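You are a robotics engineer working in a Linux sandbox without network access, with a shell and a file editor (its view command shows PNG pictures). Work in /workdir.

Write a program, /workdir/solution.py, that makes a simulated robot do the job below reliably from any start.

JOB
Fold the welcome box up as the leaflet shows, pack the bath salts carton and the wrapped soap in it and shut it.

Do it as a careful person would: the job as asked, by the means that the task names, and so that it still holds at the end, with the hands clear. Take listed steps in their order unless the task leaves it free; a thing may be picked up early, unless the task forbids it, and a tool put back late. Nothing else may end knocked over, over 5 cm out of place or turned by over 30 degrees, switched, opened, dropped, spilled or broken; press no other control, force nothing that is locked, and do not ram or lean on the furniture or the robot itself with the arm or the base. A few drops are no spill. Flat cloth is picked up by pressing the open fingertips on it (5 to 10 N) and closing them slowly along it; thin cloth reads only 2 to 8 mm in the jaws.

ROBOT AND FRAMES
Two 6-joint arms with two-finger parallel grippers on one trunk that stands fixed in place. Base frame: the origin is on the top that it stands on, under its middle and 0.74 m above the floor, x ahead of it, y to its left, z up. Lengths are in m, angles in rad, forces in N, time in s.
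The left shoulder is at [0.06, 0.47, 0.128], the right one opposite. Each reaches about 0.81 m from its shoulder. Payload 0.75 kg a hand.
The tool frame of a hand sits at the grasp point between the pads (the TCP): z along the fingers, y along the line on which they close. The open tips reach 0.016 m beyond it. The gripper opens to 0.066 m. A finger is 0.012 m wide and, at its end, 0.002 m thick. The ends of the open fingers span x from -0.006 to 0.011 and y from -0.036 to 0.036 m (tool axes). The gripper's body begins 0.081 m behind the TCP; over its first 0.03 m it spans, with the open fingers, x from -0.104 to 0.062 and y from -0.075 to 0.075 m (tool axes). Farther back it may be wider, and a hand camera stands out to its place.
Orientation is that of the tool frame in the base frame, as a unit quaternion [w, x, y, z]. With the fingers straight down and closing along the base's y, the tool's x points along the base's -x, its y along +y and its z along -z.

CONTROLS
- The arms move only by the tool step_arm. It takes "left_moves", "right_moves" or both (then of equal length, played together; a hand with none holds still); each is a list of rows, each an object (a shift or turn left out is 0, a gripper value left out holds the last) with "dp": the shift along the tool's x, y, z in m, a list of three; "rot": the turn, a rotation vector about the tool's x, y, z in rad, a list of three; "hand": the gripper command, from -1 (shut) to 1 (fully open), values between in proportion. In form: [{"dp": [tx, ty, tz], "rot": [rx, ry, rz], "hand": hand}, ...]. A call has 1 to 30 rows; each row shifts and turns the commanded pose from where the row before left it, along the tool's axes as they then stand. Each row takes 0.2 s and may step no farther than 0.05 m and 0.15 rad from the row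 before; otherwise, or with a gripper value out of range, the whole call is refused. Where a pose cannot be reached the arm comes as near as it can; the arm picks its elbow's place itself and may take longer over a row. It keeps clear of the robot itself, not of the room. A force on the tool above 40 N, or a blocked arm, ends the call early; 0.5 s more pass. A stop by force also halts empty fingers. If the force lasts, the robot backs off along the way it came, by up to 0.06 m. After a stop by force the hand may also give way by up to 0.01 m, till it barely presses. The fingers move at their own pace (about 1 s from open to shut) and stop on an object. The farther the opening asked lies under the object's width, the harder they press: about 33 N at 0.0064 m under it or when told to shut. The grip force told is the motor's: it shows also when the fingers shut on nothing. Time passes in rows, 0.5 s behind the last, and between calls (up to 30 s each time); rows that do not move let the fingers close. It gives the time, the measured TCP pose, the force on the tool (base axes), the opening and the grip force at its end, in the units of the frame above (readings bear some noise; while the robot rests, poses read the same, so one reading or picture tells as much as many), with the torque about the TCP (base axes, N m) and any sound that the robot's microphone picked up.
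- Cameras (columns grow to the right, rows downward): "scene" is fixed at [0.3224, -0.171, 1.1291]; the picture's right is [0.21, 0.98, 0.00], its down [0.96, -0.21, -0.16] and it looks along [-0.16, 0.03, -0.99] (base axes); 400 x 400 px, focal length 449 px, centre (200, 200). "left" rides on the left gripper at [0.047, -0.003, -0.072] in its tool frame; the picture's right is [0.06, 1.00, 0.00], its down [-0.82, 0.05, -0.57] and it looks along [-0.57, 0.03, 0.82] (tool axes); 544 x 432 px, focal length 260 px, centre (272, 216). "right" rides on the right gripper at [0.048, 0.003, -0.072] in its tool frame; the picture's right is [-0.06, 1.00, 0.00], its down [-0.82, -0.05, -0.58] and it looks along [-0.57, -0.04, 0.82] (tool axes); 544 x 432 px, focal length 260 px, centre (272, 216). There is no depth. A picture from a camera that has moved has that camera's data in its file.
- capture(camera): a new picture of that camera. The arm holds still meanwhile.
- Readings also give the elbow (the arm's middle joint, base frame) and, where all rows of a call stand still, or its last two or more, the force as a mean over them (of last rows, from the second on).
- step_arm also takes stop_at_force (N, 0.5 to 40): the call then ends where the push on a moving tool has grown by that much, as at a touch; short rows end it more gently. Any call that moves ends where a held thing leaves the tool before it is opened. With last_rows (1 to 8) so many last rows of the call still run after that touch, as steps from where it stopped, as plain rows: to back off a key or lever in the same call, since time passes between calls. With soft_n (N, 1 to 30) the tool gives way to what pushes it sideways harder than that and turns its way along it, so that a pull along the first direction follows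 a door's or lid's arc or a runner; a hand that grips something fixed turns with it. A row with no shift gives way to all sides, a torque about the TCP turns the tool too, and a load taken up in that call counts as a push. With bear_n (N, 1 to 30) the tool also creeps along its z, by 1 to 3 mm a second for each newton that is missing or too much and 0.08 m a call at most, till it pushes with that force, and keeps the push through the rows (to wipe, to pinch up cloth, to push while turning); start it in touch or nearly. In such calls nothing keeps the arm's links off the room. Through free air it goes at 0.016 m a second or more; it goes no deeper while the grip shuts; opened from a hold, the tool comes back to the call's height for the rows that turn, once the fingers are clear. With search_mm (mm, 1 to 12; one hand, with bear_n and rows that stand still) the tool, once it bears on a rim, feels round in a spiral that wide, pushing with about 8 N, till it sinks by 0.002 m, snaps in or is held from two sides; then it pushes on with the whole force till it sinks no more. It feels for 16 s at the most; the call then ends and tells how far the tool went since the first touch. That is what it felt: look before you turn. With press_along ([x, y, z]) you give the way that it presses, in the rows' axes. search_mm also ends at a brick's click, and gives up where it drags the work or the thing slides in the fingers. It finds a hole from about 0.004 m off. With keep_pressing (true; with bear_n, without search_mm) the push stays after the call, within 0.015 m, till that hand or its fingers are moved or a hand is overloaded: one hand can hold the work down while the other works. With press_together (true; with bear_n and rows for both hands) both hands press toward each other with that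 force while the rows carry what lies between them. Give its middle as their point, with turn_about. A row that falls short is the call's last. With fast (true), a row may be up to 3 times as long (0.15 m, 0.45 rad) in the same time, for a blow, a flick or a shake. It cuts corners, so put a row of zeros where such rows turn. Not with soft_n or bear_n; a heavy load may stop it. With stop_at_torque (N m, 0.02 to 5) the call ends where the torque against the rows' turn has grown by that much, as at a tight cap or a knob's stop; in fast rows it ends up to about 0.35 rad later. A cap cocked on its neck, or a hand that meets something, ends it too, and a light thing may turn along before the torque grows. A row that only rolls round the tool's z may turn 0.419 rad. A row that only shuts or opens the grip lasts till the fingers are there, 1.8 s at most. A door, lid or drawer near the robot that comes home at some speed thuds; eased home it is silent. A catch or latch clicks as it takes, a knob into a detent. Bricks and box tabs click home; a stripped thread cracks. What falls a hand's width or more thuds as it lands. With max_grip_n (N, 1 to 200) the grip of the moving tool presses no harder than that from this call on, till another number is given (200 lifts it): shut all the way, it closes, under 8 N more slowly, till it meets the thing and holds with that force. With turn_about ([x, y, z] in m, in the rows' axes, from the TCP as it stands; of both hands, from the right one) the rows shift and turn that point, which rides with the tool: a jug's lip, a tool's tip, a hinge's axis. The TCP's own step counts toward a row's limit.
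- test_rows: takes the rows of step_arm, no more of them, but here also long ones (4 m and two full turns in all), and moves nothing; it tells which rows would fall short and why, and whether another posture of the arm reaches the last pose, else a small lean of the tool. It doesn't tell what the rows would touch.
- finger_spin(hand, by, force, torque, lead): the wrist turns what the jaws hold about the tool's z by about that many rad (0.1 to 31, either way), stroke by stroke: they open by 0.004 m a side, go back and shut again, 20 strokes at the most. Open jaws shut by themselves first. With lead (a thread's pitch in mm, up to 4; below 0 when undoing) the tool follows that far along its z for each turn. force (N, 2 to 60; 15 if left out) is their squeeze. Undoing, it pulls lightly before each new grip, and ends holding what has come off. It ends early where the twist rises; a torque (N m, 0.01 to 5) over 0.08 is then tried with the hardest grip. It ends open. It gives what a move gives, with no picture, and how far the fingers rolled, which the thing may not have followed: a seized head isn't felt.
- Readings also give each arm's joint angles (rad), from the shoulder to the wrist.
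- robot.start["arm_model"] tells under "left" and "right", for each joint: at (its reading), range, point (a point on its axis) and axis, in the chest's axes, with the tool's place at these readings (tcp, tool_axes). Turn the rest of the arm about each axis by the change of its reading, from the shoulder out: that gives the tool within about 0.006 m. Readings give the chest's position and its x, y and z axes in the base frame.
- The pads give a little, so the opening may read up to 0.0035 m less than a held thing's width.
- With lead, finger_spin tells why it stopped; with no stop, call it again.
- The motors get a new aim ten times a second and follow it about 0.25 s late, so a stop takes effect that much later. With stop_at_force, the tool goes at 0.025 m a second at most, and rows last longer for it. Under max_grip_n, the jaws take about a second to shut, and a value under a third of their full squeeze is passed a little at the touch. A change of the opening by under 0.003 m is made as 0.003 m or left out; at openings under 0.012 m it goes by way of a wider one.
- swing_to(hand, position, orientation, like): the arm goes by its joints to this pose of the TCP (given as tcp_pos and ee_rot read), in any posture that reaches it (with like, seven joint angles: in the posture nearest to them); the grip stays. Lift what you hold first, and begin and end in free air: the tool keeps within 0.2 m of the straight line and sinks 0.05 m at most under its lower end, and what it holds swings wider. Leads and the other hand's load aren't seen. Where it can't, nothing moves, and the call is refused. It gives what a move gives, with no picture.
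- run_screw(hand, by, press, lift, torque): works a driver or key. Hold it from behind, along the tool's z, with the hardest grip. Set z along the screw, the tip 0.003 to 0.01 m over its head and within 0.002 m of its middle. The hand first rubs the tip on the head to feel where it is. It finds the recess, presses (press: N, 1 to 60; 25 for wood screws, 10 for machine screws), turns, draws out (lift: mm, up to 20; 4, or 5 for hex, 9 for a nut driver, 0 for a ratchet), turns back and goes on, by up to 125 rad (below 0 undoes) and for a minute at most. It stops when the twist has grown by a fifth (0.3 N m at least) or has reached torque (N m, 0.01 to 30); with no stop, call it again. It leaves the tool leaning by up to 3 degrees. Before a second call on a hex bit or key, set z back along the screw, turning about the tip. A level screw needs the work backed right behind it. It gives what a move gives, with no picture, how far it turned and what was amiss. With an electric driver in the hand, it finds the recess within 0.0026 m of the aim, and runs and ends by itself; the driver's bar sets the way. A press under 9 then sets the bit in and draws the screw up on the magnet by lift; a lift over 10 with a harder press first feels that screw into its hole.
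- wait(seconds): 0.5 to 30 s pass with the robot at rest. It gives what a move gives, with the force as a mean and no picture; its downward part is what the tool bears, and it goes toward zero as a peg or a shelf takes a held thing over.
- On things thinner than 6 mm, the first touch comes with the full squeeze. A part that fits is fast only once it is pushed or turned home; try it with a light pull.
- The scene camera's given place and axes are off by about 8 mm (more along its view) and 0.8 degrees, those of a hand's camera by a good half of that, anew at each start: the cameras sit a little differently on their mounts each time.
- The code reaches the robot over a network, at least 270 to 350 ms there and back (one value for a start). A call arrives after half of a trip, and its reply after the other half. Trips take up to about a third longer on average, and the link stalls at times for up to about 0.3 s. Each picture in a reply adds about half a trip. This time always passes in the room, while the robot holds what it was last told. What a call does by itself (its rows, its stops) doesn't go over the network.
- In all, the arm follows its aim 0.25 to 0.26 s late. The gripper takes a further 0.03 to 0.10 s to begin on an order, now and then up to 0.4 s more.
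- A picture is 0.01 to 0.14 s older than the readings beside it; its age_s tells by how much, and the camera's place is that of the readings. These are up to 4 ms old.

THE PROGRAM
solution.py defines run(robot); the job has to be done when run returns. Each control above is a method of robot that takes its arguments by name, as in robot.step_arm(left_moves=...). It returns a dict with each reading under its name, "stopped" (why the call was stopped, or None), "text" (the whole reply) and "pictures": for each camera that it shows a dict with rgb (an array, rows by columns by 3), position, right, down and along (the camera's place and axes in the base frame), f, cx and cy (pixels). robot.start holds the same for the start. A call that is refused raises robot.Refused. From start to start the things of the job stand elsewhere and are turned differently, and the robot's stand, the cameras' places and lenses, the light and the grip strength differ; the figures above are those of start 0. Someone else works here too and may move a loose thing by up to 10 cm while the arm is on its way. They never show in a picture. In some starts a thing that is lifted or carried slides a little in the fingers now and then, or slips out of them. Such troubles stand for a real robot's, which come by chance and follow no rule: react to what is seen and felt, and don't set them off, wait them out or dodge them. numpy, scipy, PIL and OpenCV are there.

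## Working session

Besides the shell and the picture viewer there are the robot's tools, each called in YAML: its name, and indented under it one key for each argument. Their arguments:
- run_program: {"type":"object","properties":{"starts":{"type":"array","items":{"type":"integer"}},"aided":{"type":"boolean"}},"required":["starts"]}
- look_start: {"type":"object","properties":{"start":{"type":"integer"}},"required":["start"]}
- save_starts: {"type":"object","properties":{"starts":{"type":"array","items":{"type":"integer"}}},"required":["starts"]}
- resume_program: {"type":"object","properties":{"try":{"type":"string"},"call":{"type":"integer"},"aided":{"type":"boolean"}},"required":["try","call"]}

Start 0 reads:
time: 0.0
left_tcp_pos: [0.3962, 0.4711, 0.263]
left_ee_rot: [-0.006, 0.0, 1.0, 0.001]
left_contact_force: [0.2, -0.9, -0.1]
left_torque: [0.04, -0.03, 0.0]
left_finger_gap: 0.0661
left_grasp_force: 0.0
left_joint angles: [-0.002, -0.063, 0.0, 1.527, -0.002, 1.689, -0.002]
left_elbow: [0.0999, 0.4701, 0.431]
right_tcp_pos: [0.3497, -0.4872, 0.2683]
right_ee_rot: [-0.007, 0.0, 1.0, 0.001]
right_contact_force: [-0.6, -0.1, 0.3]
right_torque: [0.01, 0.03, -0.02]
right_finger_gap: 0.0661
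right_grasp_force: 0.2
right_joint angles: [-0.059, -0.213, 0.0, 1.67, 0.0, 1.698, -0.061]
right_elbow: [0.055, -0.47, 0.4342]
chest position: [-0.0001, -0.0, 0.1279]
chest axes: [[1.0, 0.0004, 0.0], [-0.0004, 1.0, 0.0], [0.0, 0.0, 1.0]]
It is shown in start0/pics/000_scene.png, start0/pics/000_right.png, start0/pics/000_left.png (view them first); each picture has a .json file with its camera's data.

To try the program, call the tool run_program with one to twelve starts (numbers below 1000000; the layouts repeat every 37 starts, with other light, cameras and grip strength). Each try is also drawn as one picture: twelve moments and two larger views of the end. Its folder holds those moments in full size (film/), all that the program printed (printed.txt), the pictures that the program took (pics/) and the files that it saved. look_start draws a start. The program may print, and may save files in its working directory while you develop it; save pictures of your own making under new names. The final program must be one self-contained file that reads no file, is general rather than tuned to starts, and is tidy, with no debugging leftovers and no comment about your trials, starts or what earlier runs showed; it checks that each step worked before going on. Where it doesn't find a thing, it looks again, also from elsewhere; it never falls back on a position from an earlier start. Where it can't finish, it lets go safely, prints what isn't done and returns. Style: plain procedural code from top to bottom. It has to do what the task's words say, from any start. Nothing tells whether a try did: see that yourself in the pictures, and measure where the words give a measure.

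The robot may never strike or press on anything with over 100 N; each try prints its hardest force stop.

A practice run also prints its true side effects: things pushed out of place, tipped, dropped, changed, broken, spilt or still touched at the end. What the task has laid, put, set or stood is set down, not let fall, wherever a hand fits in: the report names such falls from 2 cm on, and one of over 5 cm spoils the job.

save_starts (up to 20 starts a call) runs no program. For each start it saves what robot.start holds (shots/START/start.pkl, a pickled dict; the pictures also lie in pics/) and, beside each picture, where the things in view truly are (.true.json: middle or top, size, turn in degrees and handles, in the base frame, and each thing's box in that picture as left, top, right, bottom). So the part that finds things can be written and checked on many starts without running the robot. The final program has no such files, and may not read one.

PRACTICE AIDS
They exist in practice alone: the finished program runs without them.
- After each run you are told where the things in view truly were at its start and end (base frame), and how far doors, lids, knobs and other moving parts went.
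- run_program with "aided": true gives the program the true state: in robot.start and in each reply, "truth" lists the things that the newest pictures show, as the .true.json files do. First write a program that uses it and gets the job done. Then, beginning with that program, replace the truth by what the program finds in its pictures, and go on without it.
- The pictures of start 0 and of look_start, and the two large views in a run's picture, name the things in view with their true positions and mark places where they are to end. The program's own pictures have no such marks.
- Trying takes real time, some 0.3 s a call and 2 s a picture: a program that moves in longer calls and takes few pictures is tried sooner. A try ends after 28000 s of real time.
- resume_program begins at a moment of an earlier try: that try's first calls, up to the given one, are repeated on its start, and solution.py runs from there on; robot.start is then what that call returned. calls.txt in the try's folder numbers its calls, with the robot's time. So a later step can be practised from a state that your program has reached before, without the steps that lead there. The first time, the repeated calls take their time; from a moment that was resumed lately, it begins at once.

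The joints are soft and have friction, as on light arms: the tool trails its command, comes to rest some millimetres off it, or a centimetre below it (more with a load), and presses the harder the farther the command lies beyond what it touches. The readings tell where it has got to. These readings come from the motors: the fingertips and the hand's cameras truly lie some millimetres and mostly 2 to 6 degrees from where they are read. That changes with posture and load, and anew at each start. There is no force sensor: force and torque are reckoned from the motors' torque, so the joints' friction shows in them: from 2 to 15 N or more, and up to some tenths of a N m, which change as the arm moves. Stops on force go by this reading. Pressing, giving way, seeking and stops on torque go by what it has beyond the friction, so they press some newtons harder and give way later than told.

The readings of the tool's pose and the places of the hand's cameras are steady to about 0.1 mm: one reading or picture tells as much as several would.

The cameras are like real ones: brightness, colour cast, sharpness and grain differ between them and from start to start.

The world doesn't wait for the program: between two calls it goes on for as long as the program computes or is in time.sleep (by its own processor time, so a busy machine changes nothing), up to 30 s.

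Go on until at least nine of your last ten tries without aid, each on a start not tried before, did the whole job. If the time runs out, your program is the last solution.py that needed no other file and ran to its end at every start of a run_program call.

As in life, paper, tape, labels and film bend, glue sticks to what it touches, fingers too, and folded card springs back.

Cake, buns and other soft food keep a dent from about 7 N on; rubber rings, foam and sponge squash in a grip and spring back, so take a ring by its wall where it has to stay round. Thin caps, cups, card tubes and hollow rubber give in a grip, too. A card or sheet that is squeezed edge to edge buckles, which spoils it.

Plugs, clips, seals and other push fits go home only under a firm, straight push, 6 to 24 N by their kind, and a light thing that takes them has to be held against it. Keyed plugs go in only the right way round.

```bash
cd /workdir; ls -laR . | head -50; cat start0/pics/*.json; nproc; free -g; python3 -V
```

```text
.:
total 16
drwxr-xr-x  4 agent agent 4096 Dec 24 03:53 .
drwxr-xr-x 22 root  root  4096 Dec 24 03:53 ..
drwxr-xr-x  2 agent agent 4096 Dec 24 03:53 pics
drwxr-xr-x  3 agent agent 4096 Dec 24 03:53 start0

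./pics:
total 8
drwxr-xr-x 2 agent agent 4096 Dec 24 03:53 .
drwxr-xr-x 4 agent agent 4096 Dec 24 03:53 ..

./start0:
total 12
drwxr-xr-x 3 agent agent 4096 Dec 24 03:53 .
drwxr-xr-x 4 agent agent 4096 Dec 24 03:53 ..
drwxr-xr-x 2 agent agent 4096 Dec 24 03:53 pics

./start0/pics:
total 720
drwxr-xr-x 2 agent agent   4096 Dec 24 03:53 .
drwxr-xr-x 3 agent agent   4096 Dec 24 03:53 ..
-rw-r--r-- 1 agent agent    198 Jan  1  1970 000_left.json
-rw-r--r-- 1 agent agent 264060 Jan  1  1970 000_left.png
-rw-r--r-- 1 agent agent    200 Jan  1  1970 000_right.json
-rw-r--r-- 1 agent agent 244864 Jan  1  1970 000_right.png
-rw-r--r-- 1 agent agent    196 Jan  1  1970 000_scene.json
-rw-r--r-- 1 agent agent 203227 Jan  1  1970 000_scene.png
{"position": [0.3505, 0.4685, 0.3356], "right": [-0.0599, 0.9982, 0.0042], "down": [0.8246, 0.0472, 0.5638], "along": [0.5626, 0.0372, -0.8259], "f": 260.4, "cx": 272.0, "cy": 216.0, "age_s": 0.049}{"position": [0.3021, -0.4851, 0.3403], "right": [0.0601, 0.9982, 0.0013], "down": [0.8248, -0.0504, 0.5632], "along": [0.5622, -0.0327, -0.8263], "f": 260.4, "cx": 272.0, "cy": 216.0, "age_s": 0.028}{"position": [0.3224, -0.171, 1.1291], "right": [0.2135, 0.9769, 0.0], "down": [0.9645, -0.2108, -0.1592], "along": [-0.1555, 0.034, -0.9872], "f": 449.1, "cx": 200.0, "cy": 200.0, "age_s": 0.027}2
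               total        used        free      shared  buff/cache   available
Mem:               3           0           3           0           0           3
Swap:              0           0           0
Python 3.13.15
```

View /workdir/start0/pics/000_scene.png

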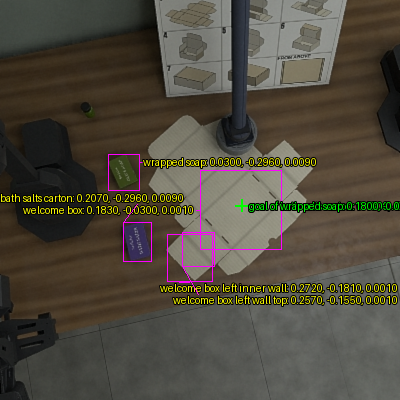

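View /workdir/start0/pics/000_right.png

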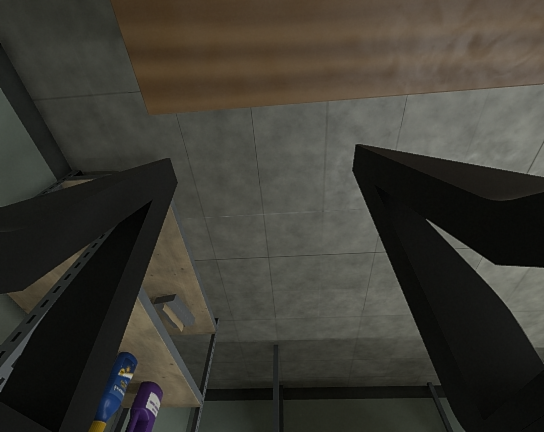

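View /workdir/start0/pics/000_left.png

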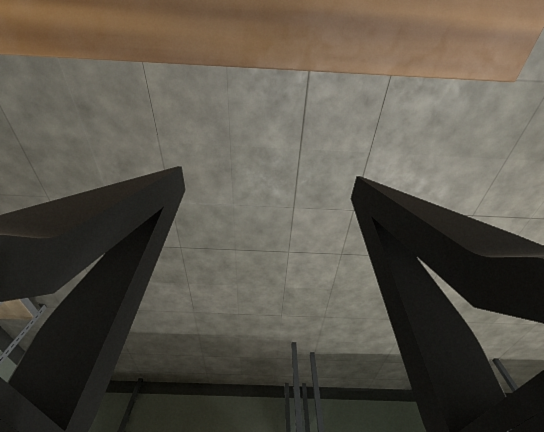

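save_starts:
  starts: [0,1,2,3,4,5,6,7,8,9,10,11,12,13,14,15,16,17,18,19]

```text
shots/0: start.pkl, pics/000_scene.true.json, pics/000_right.true.json, pics/000_left.true.json
shots/1: start.pkl, pics/000_scene.true.json, pics/000_right.true.json, pics/000_left.true.json
shots/2: start.pkl, pics/000_scene.true.json, pics/000_right.true.json, pics/000_left.true.json
shots/3: start.pkl, pics/000_scene.true.json, pics/000_right.true.json, pics/000_left.true.json
shots/4: start.pkl, pics/000_scene.true.json, pics/000_right.true.json, pics/000_left.true.json
shots/5: start.pkl, pics/000_scene.true.json, pics/000_right.true.json, pics/000_left.true.json
shots/6: start.pkl, pics/000_scene.true.json, pics/000_right.true.json, pics/000_left.true.json
shots/7: start.pkl, pics/000_scene.true.json, pics/000_right.true.json, pics/000_left.true.json
shots/8: start.pkl, pics/000_scene.true.json, pics/000_right.true.json, pics/000_left.true.json
shots/9: start.pkl, pics/000_scene.true.json, pics/000_right.true.json, pics/000_left.true.json
shots/10: start.pkl, pics/000_scene.true.json, pics/000_right.true.json, pics/000_left.true.json
shots/11: start.pkl, pics/000_scene.true.json, pics/000_right.true.json, pics/000_left.true.json
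shots/12: start.pkl, pics/000_scene.true.json, pics/000_right.true.json, pics/000_left.true.json
shots/13: start.pkl, pics/000_scene.true.json, pics/000_right.true.json, pics/000_left.true.json
shots/14: start.pkl, pics/000_scene.true.json, pics/000_right.true.json, pics/000_left.true.json
shots/15: start.pkl, pics/000_scene.true.json, pics/000_right.true.json, pics/000_left.true.json
shots/16: start.pkl, pics/000_scene.true.json, pics/000_right.true.json, pics/000_left.true.json
shots/17: start.pkl, pics/000_scene.true.json, pics/000_right.true.json, pics/000_left.true.json
shots/18: start.pkl, pics/000_scene.true.json, pics/000_right.true.json, pics/000_left.true.json
shots/19: start.pkl, pics/000_scene.true.json, pics/000_right.true.json, pics/000_left.true.json
```

look_start:
  start: 1

```text
time: 0.0
left_tcp_pos: [0.3524, 0.0199, 0.203]
left_ee_rot: [-0.004, 0.003, 1.0, 0.008]
left_contact_force: [-0.2, 0.6, 0.5]
left_torque: [0.06, 0.05, -0.01]
left_finger_gap: 0.0659
left_grasp_force: 0.0
left_joint angles: [0.995, 0.887, 0.0, 0.232, 0.0, 2.04, 0.99]
left_elbow: [0.2069, 0.2429, 0.272]
right_tcp_pos: [0.3005, -0.1861, 0.3028]
right_ee_rot: [-0.003, -0.002, 1.0, -0.004]
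right_contact_force: [0.4, -0.1, -0.5]
right_torque: [0.02, 0.01, 0.01]
right_finger_gap: 0.0659
right_grasp_force: 0.1
right_joint angles: [0.867, 0.087, 0.0, 1.211, 0.002, 1.855, 0.862]
right_elbow: [0.1148, -0.4052, 0.4219]
chest position: [-0.0, -0.0, 0.1281]
chest axes: [[1.0, -0.0002, 0.0], [0.0002, 1.0, 0.0], [0.0, 0.0, 1.0]]
pictures: runs/002_start1/pics/000_scene.png, runs/002_start1/pics/000_right.png, runs/002_start1/pics/000_left.png
```

```bash
cd /workdir; cat shots/0/pics/000_scene.true.json; echo; python3 -c "
import pickle
s=pickle.load(open('shots/0/start.pkl','rb'))
for k,v in s.items():
    if k!='pictures': print(k,':',v)
print({k:{a:(b if a!='rgb' else b.shape) for a,b in v.items()} for k,v in s['pictures'].items()})
"; ls shots/0/pics; pip list 2>/dev/null
```

```text
{"time_s": 0.0, "things": [{"name": "welcome box", "centre": [0.183, -0.03, 0.001], "size": [0.171, 0.112, 0.002], "yaw": 121.0, "tilt": 0, "foot_top_z": [0.0, 0.002], "box": [200, 170, 281, 249]}, {"name": "bath salts carton", "centre": [0.207, -0.296, 0.009], "size": [0.085, 0.05, 0.017], "yaw": -178.0, "tilt": 0, "foot_top_z": [0.0, 0.017], "box": [123, 222, 151, 261]}, {"name": "welcome box inside", "top": [0.18, -0.032, 0.002], "size": [0.132, 0.086], "yaw": 121.0}, {"name": "wrapped soap", "centre": [0.03, -0.296, 0.009], "size": [0.075, 0.048, 0.018], "yaw": -167.0, "tilt": 0, "foot_top_z": [0.0, 0.018], "box": [108, 154, 139, 190]}, {"name": "welcome box left inner wall", "centre": [0.272, -0.181, 0.001], "handles": [[0.283, -0.199, 0.001]], "moves": "turns", "axis": [-0.86, -0.51, 0.0], "pivot": [0.258, -0.157, 0.001], "now": 0.0, "shut_open": [90.0, 0.0], "box": [167, 234, 212, 281]}, {"name": "welcome box left wall top", "centre": [0.257, -0.155, 0.001], "moves": "turns",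 "axis": [-0.86, -0.51, 0.0], "pivot": [0.256, -0.153, 0.001], "now": 0.0, "shut_open": [90.0, 0.0], "box": [182, 232, 214, 266]}]}
stopped : None
text : time: 0.0
left_tcp_pos: [0.3962, 0.4711, 0.263]
left_ee_rot: [-0.006, 0.0, 1.0, 0.001]
left_contact_force: [0.2, -0.9, -0.1]
left_torque: [0.04, -0.03, 0.0]
left_finger_gap: 0.0661
left_grasp_force: 0.0
left_joint angles: [-0.002, -0.063, 0.0, 1.527, -0.002, 1.689, -0.002]
left_elbow: [0.0999, 0.4701, 0.431]
right_tcp_pos: [0.3497, -0.4872, 0.2683]
right_ee_rot: [-0.007, 0.0, 1.0, 0.001]
right_contact_force: [-0.6, -0.1, 0.3]
right_torque: [0.01, 0.03, -0.02]
right_finger_gap: 0.0661
right_grasp_force: 0.2
right_joint angles: [-0.059, -0.213, 0.0, 1.67, 0.0, 1.698, -0.061]
right_elbow: [0.055, -0.47, 0.4342]
chest position: [-0.0001, -0.0, 0.1279]
chest axes: [[1.0, 0.0004, 0.0], [-0.0004, 1.0, 0.0], [0.0, 0.0, 1.0]]
time : 0.0
left_tcp_pos : [0.3962, 0.4711, 0.263]
left_ee_rot : [-0.006, 0.0, 1.0, 0.001]
left_contact_force : [0.2, -0.9, -0.1]
left_torque : [0.04, -0.03, 0.0]
left_finger_gap : 0.0661
left_grasp_force : 0.0
left_joint angles : [-0.002, -0.063, 0.0, 1.527, -0.002, 1.689, -0.002]
left_elbow : [0.0999, 0.4701, 0.431]
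right_tcp_pos : [0.3497, -0.4872, 0.2683]
right_ee_rot : [-0.007, 0.0, 1.0, 0.001]
right_contact_force : [-0.6, -0.1, 0.3]
right_torque : [0.01, 0.03, -0.02]
right_finger_gap : 0.0661
right_grasp_force : 0.2
right_joint angles : [-0.059, -0.213, 0.0, 1.67, 0.0, 1.698, -0.061]
right_elbow : [0.055, -0.47, 0.4342]
chest position : [-0.0001, -0.0, 0.1279]
chest axes : [[1.0, 0.0004, 0.0], [-0.0004, 1.0, 0.0], [0.0, 0.0, 1.0]]
arm_model : {'left': {'at': [-0.00122, -0.06266, 0.0, 1.52751, -0.00209, 1.68983, -0.00227], 'range': [[-3.05433, 3.05433], [-1.81514, 1.22173], [0.0, 0.0], [0.03491, 3.10669], [-3.05433, 3.05433], [-1.8326, 2.19911], [-3.05433, 3.05433]], 'point': [[0.06, 0.47, -0.048], [0.06, 0.47, 0.0], [0.06, 0.47, 0.0], [0.1006, 0.4701, 0.3032], [0.2995, 0.4703, 0.3243], [0.399, 0.4704, 0.3349], [0.3976, 0.4707, 0.2301]], 'axis': [[0.0, 0.0, -1.0], [-0.0013, 1.0, 0.0], [0.0, 0.0, 0.0], [-0.0013, 1.0, 0.0], [-0.9944, -0.0013, -0.1057], [-0.0015, 1.0, 0.0021], [0.0131, -0.0021, 0.9999]], 'slides': [False, False, False, False, False, False, False], 'tcp': [0.3964, 0.4709, 0.1351], 'tool_axes': [[-0.9999, -0.0001, 0.0123], [-0.0001, 1.0, 0.0021], [-0.0123, 0.0021, -0.9999]]}, 'right': {'at': [-0.06004, -0.2138, 0.0, 1.67045, 0.00017, 1.6989, -0.06021], 'range': [[-3.05433, 3.05433], [-1.81514, 1.22173], [0.0, 0.0], [0.03491, 3.10669], [-3.05433, 3.05433], [-1.8326, 2.19911], [-3.05433, 3.05433]], 'point': [[0.06, -0.47, -0.048], [0.06, -0.47, 0.0], [0.06, -0.47, 0.0], [0.0546, -0.4697, 0.3058], [0.2529, -0.4816, 0.3286], [0.3521, -0.4875, 0.34], [0.3506, -0.4874, 0.2353]], 'axis': [[0.0, 0.0, 1.0], [0.06, 0.9982, 0.0], [0.0, 0.0, 0.0], [0.06, 0.9982, 0.0], [0.9917, -0.0596, 0.1139], [0.06, 0.9982, 0.0002], [-0.014, 0.001, -0.9999]], 'slides': [False, False, False, False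, False, False, False], 'tcp': [0.3494, -0.4873, 0.1403], 'tool_axes': [[-0.9999, 0.0005, 0.0132], [0.0006, 1.0, 0.001], [-0.0132, 0.001, -0.9999]]}}
{'scene': {'position': array([ 0.3224, -0.171 ,  1.1291]), 'right': array([0.2135, 0.9769, 0.    ]), 'down': array([ 0.9645, -0.2108, -0.1592]), 'along': array([-0.1555,  0.034 , -0.9872]), 'f': 449.1, 'cx': 200.0, 'cy': 200.0, 'age_s': 0.027, 'rgb': (400, 400, 3)}, 'right': {'position': array([ 0.3021, -0.4851,  0.3403]), 'right': array([0.0601, 0.9982, 0.0013]), 'down': array([ 0.8248, -0.0504,  0.5632]), 'along': array([ 0.5622, -0.0327, -0.8263]), 'f': 260.4, 'cx': 272.0, 'cy': 216.0, 'age_s': 0.028, 'rgb': (432, 544, 3)}, 'left': {'position': array([0.3505, 0.4685, 0.3356]), 'right': array([-0.0599,  0.9982,  0.0042]), 'down': array([0.8246, 0.0472, 0.5638]), 'along': array([ 0.5626,  0.0372, -0.8259]), 'f': 260.4, 'cx': 272.0, 'cy': 216.0, 'age_s': 0.049, 'rgb': (432, 544, 3)}}
000_left.json
000_left.png
000_left.true.json
000_right.json
000_right.png
000_right.true.json
000_scene.json
000_scene.png
000_scene.true.json
```

```bash
cd /workdir; mkdir -p v; python3 -c "
import pickle,numpy as np
from PIL import Image
ims=[pickle.load(open(f'shots/{i}/start.pkl','rb'))['pictures']['scene']['rgb'] for i in range(20)]
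Image.fromarray(np.vstack([np.hstack(ims[r*5:r*5+5]) for r in range(4)])).save('v/all.png')
Image.fromarray(ims[0]).resize((1600,1600),Image.LANCZOS).save('v/s0.png')
"
```

```text
(no output)
```

View /workdir/v/all.png

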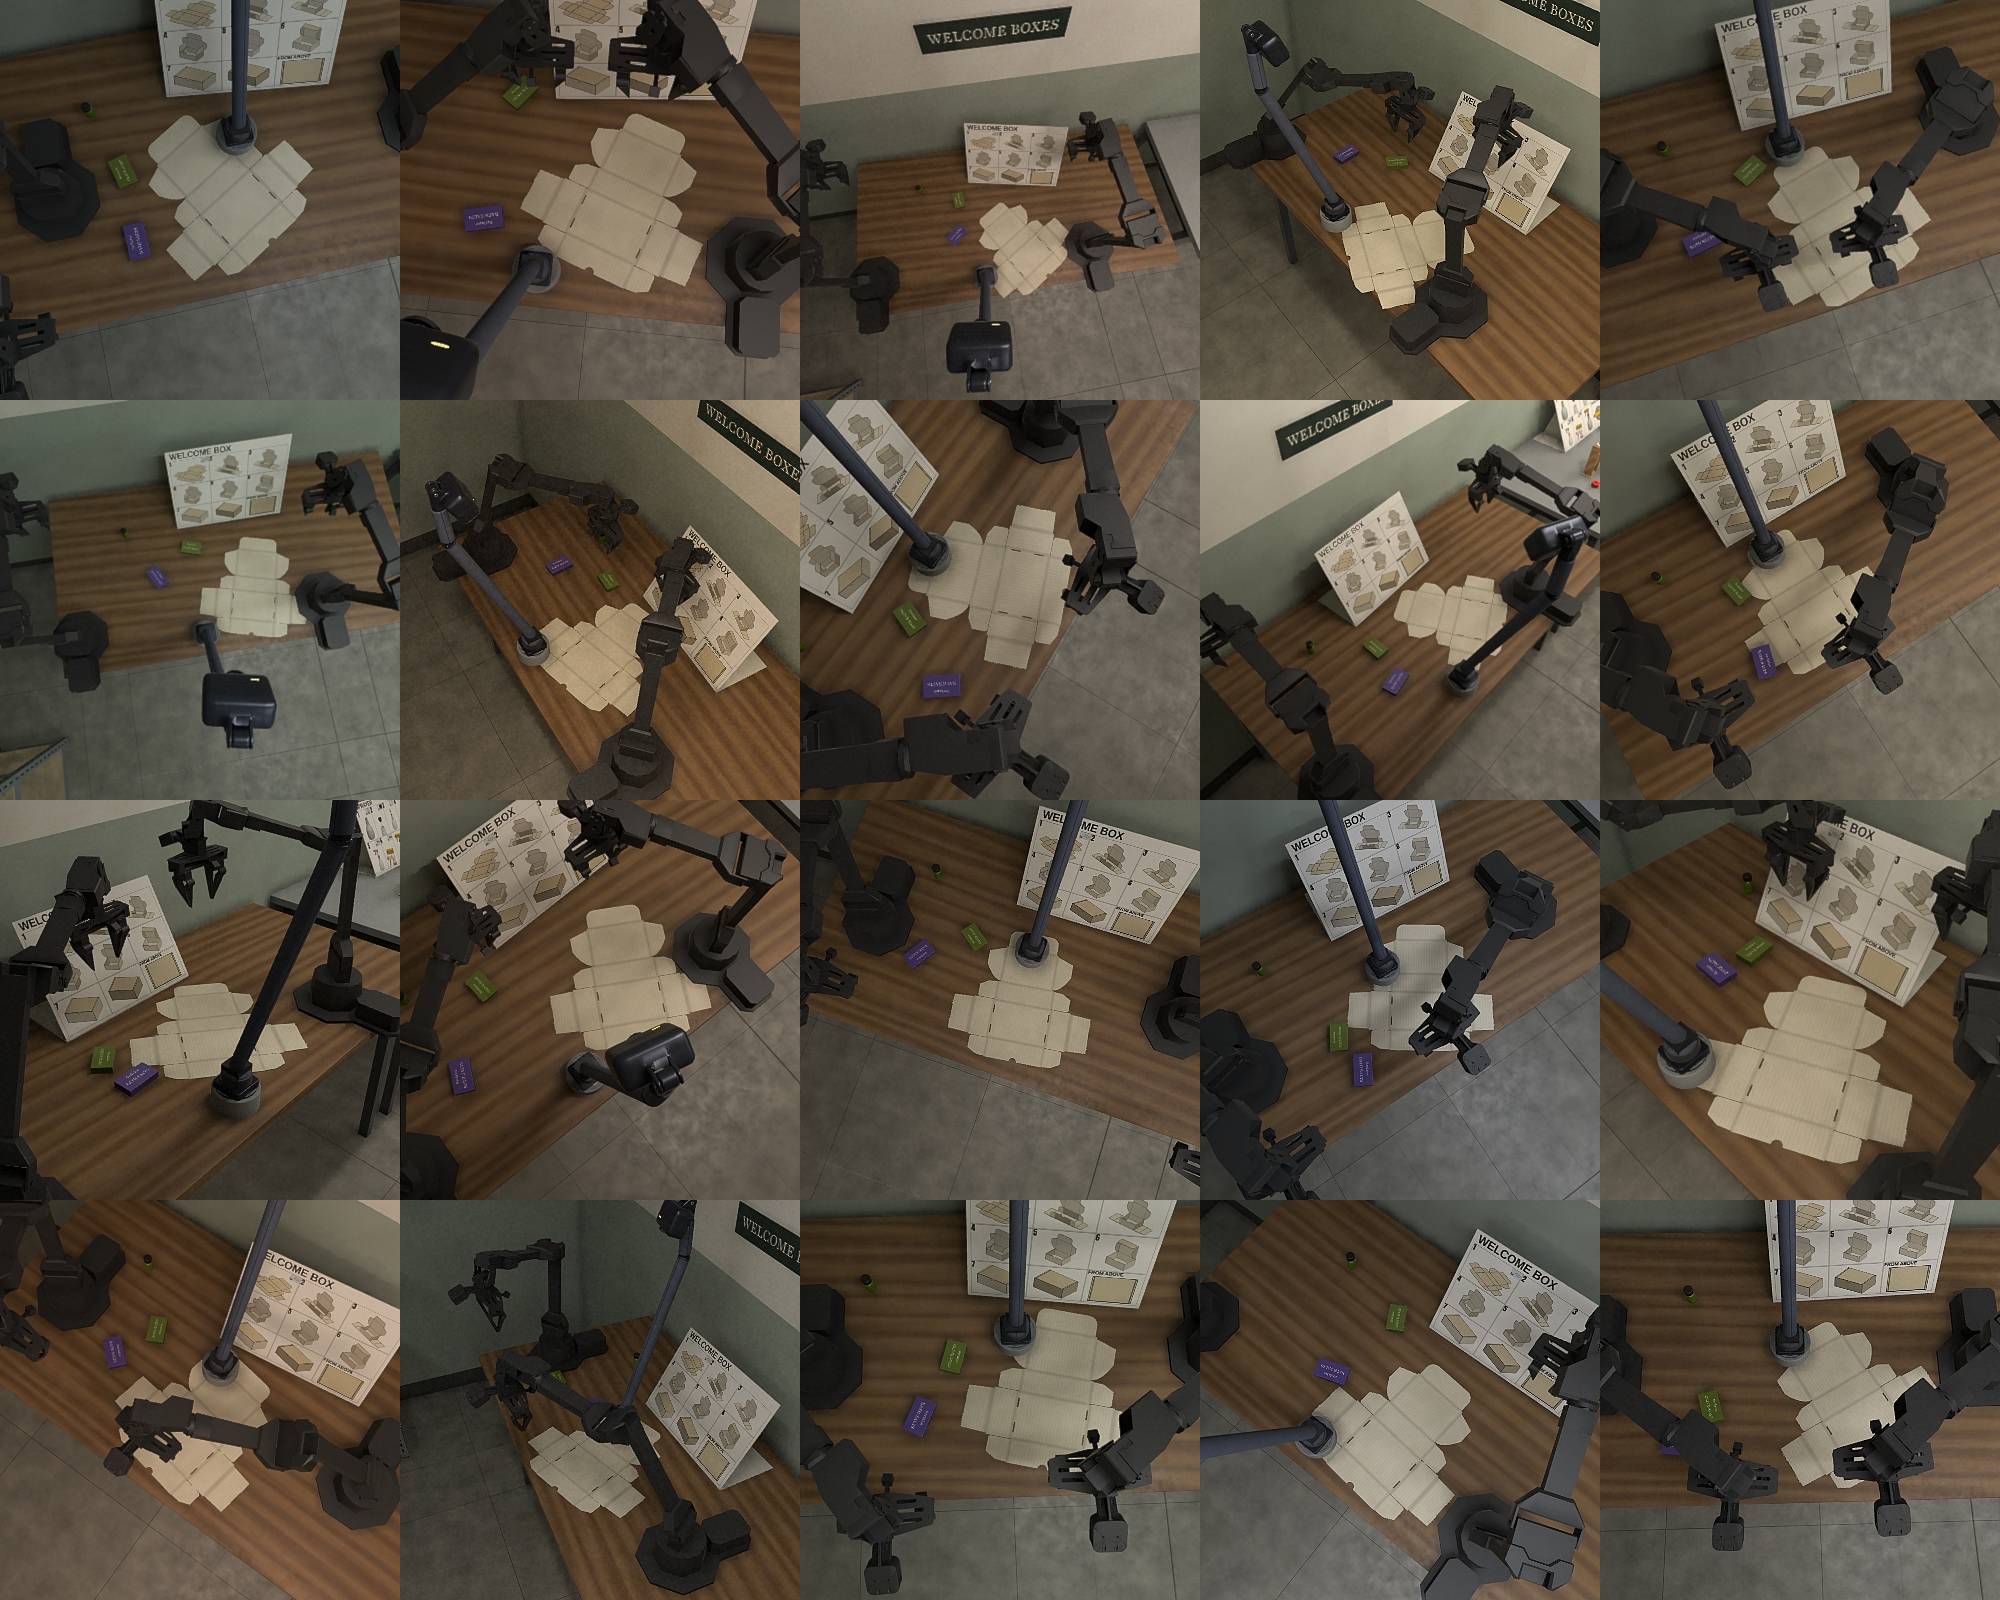

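View /workdir/v/s0.png

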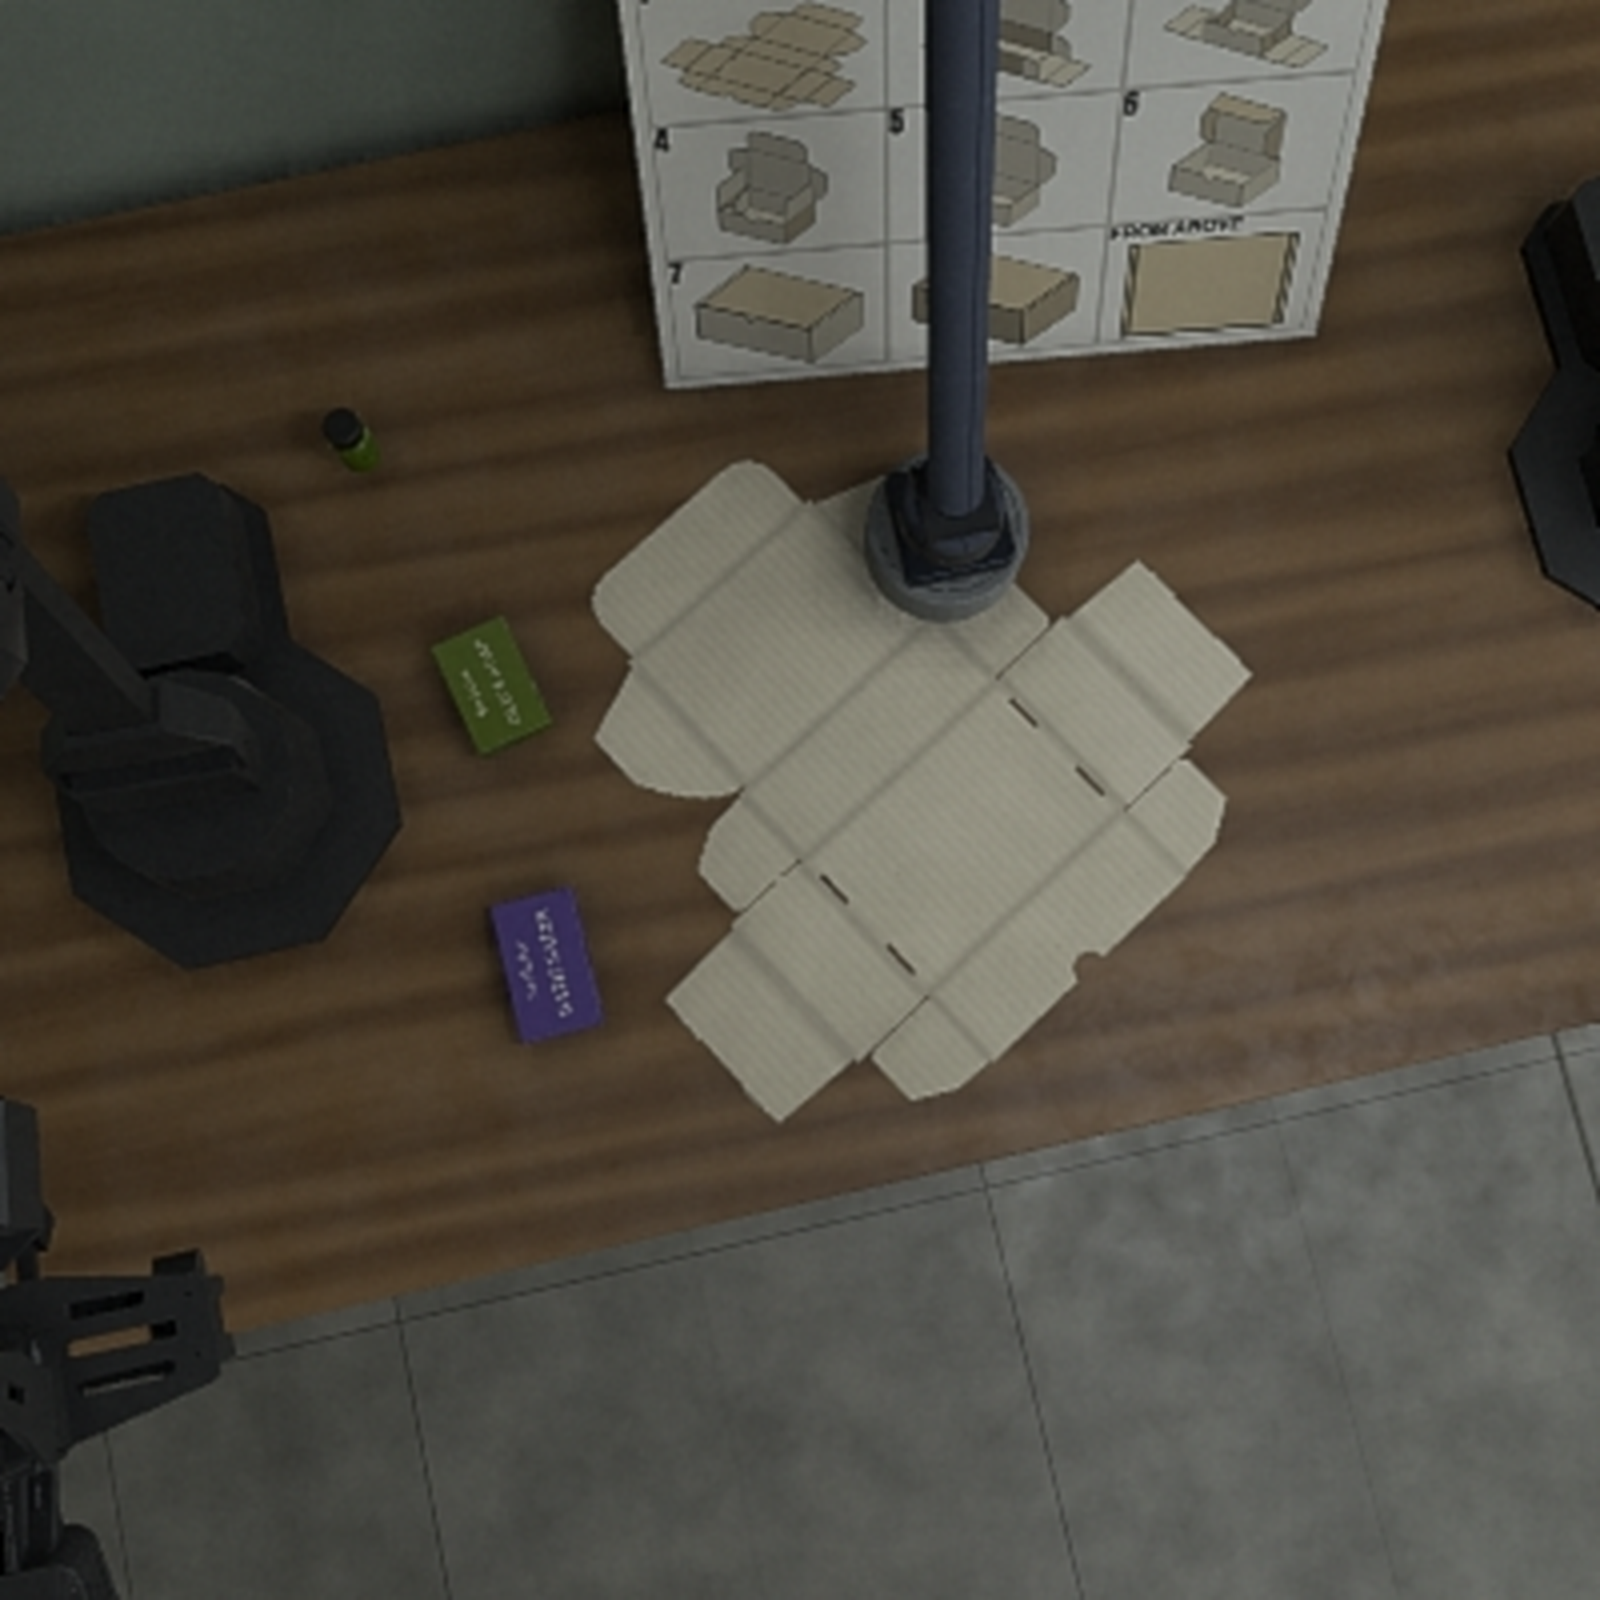

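save_starts:
  starts: [20,21,22,23,24,25,26,27,28,29,30,31,32,33,34,35,36,37,38,39]

```text
shots/20: start.pkl, pics/000_scene.true.json, pics/000_right.true.json, pics/000_left.true.json
shots/21: start.pkl, pics/000_scene.true.json, pics/000_right.true.json, pics/000_left.true.json
shots/22: start.pkl, pics/000_scene.true.json, pics/000_right.true.json, pics/000_left.true.json
shots/23: start.pkl, pics/000_scene.true.json, pics/000_right.true.json, pics/000_left.true.json
shots/24: start.pkl, pics/000_scene.true.json, pics/000_right.true.json, pics/000_left.true.json
shots/25: start.pkl, pics/000_scene.true.json, pics/000_right.true.json, pics/000_left.true.json
shots/26: start.pkl, pics/000_scene.true.json, pics/000_right.true.json, pics/000_left.true.json
shots/27: start.pkl, pics/000_scene.true.json, pics/000_right.true.json, pics/000_left.true.json
shots/28: start.pkl, pics/000_scene.true.json, pics/000_right.true.json, pics/000_left.true.json
shots/29: start.pkl, pics/000_scene.true.json, pics/000_right.true.json, pics/000_left.true.json
shots/30: start.pkl, pics/000_scene.true.json, pics/000_right.true.json, pics/000_left.true.json
shots/31: start.pkl, pics/000_scene.true.json, pics/000_right.true.json, pics/000_left.true.json
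shots/32: start.pkl, pics/000_scene.true.json, pics/000_right.true.json, pics/000_left.true.json
shots/33: start.pkl, pics/000_scene.true.json, pics/000_right.true.json, pics/000_left.true.json
shots/34: start.pkl, pics/000_scene.true.json, pics/000_right.true.json, pics/000_left.true.json
shots/35: start.pkl, pics/000_scene.true.json, pics/000_right.true.json, pics/000_left.true.json
shots/36: start.pkl, pics/000_scene.true.json, pics/000_right.true.json, pics/000_left.true.json
shots/37: start.pkl, pics/000_scene.true.json, pics/000_right.true.json, pics/000_left.true.json
shots/38: start.pkl, pics/000_scene.true.json, pics/000_right.true.json, pics/000_left.true.json
shots/39: start.pkl, pics/000_scene.true.json, pics/000_right.true.json, pics/000_left.true.json
```

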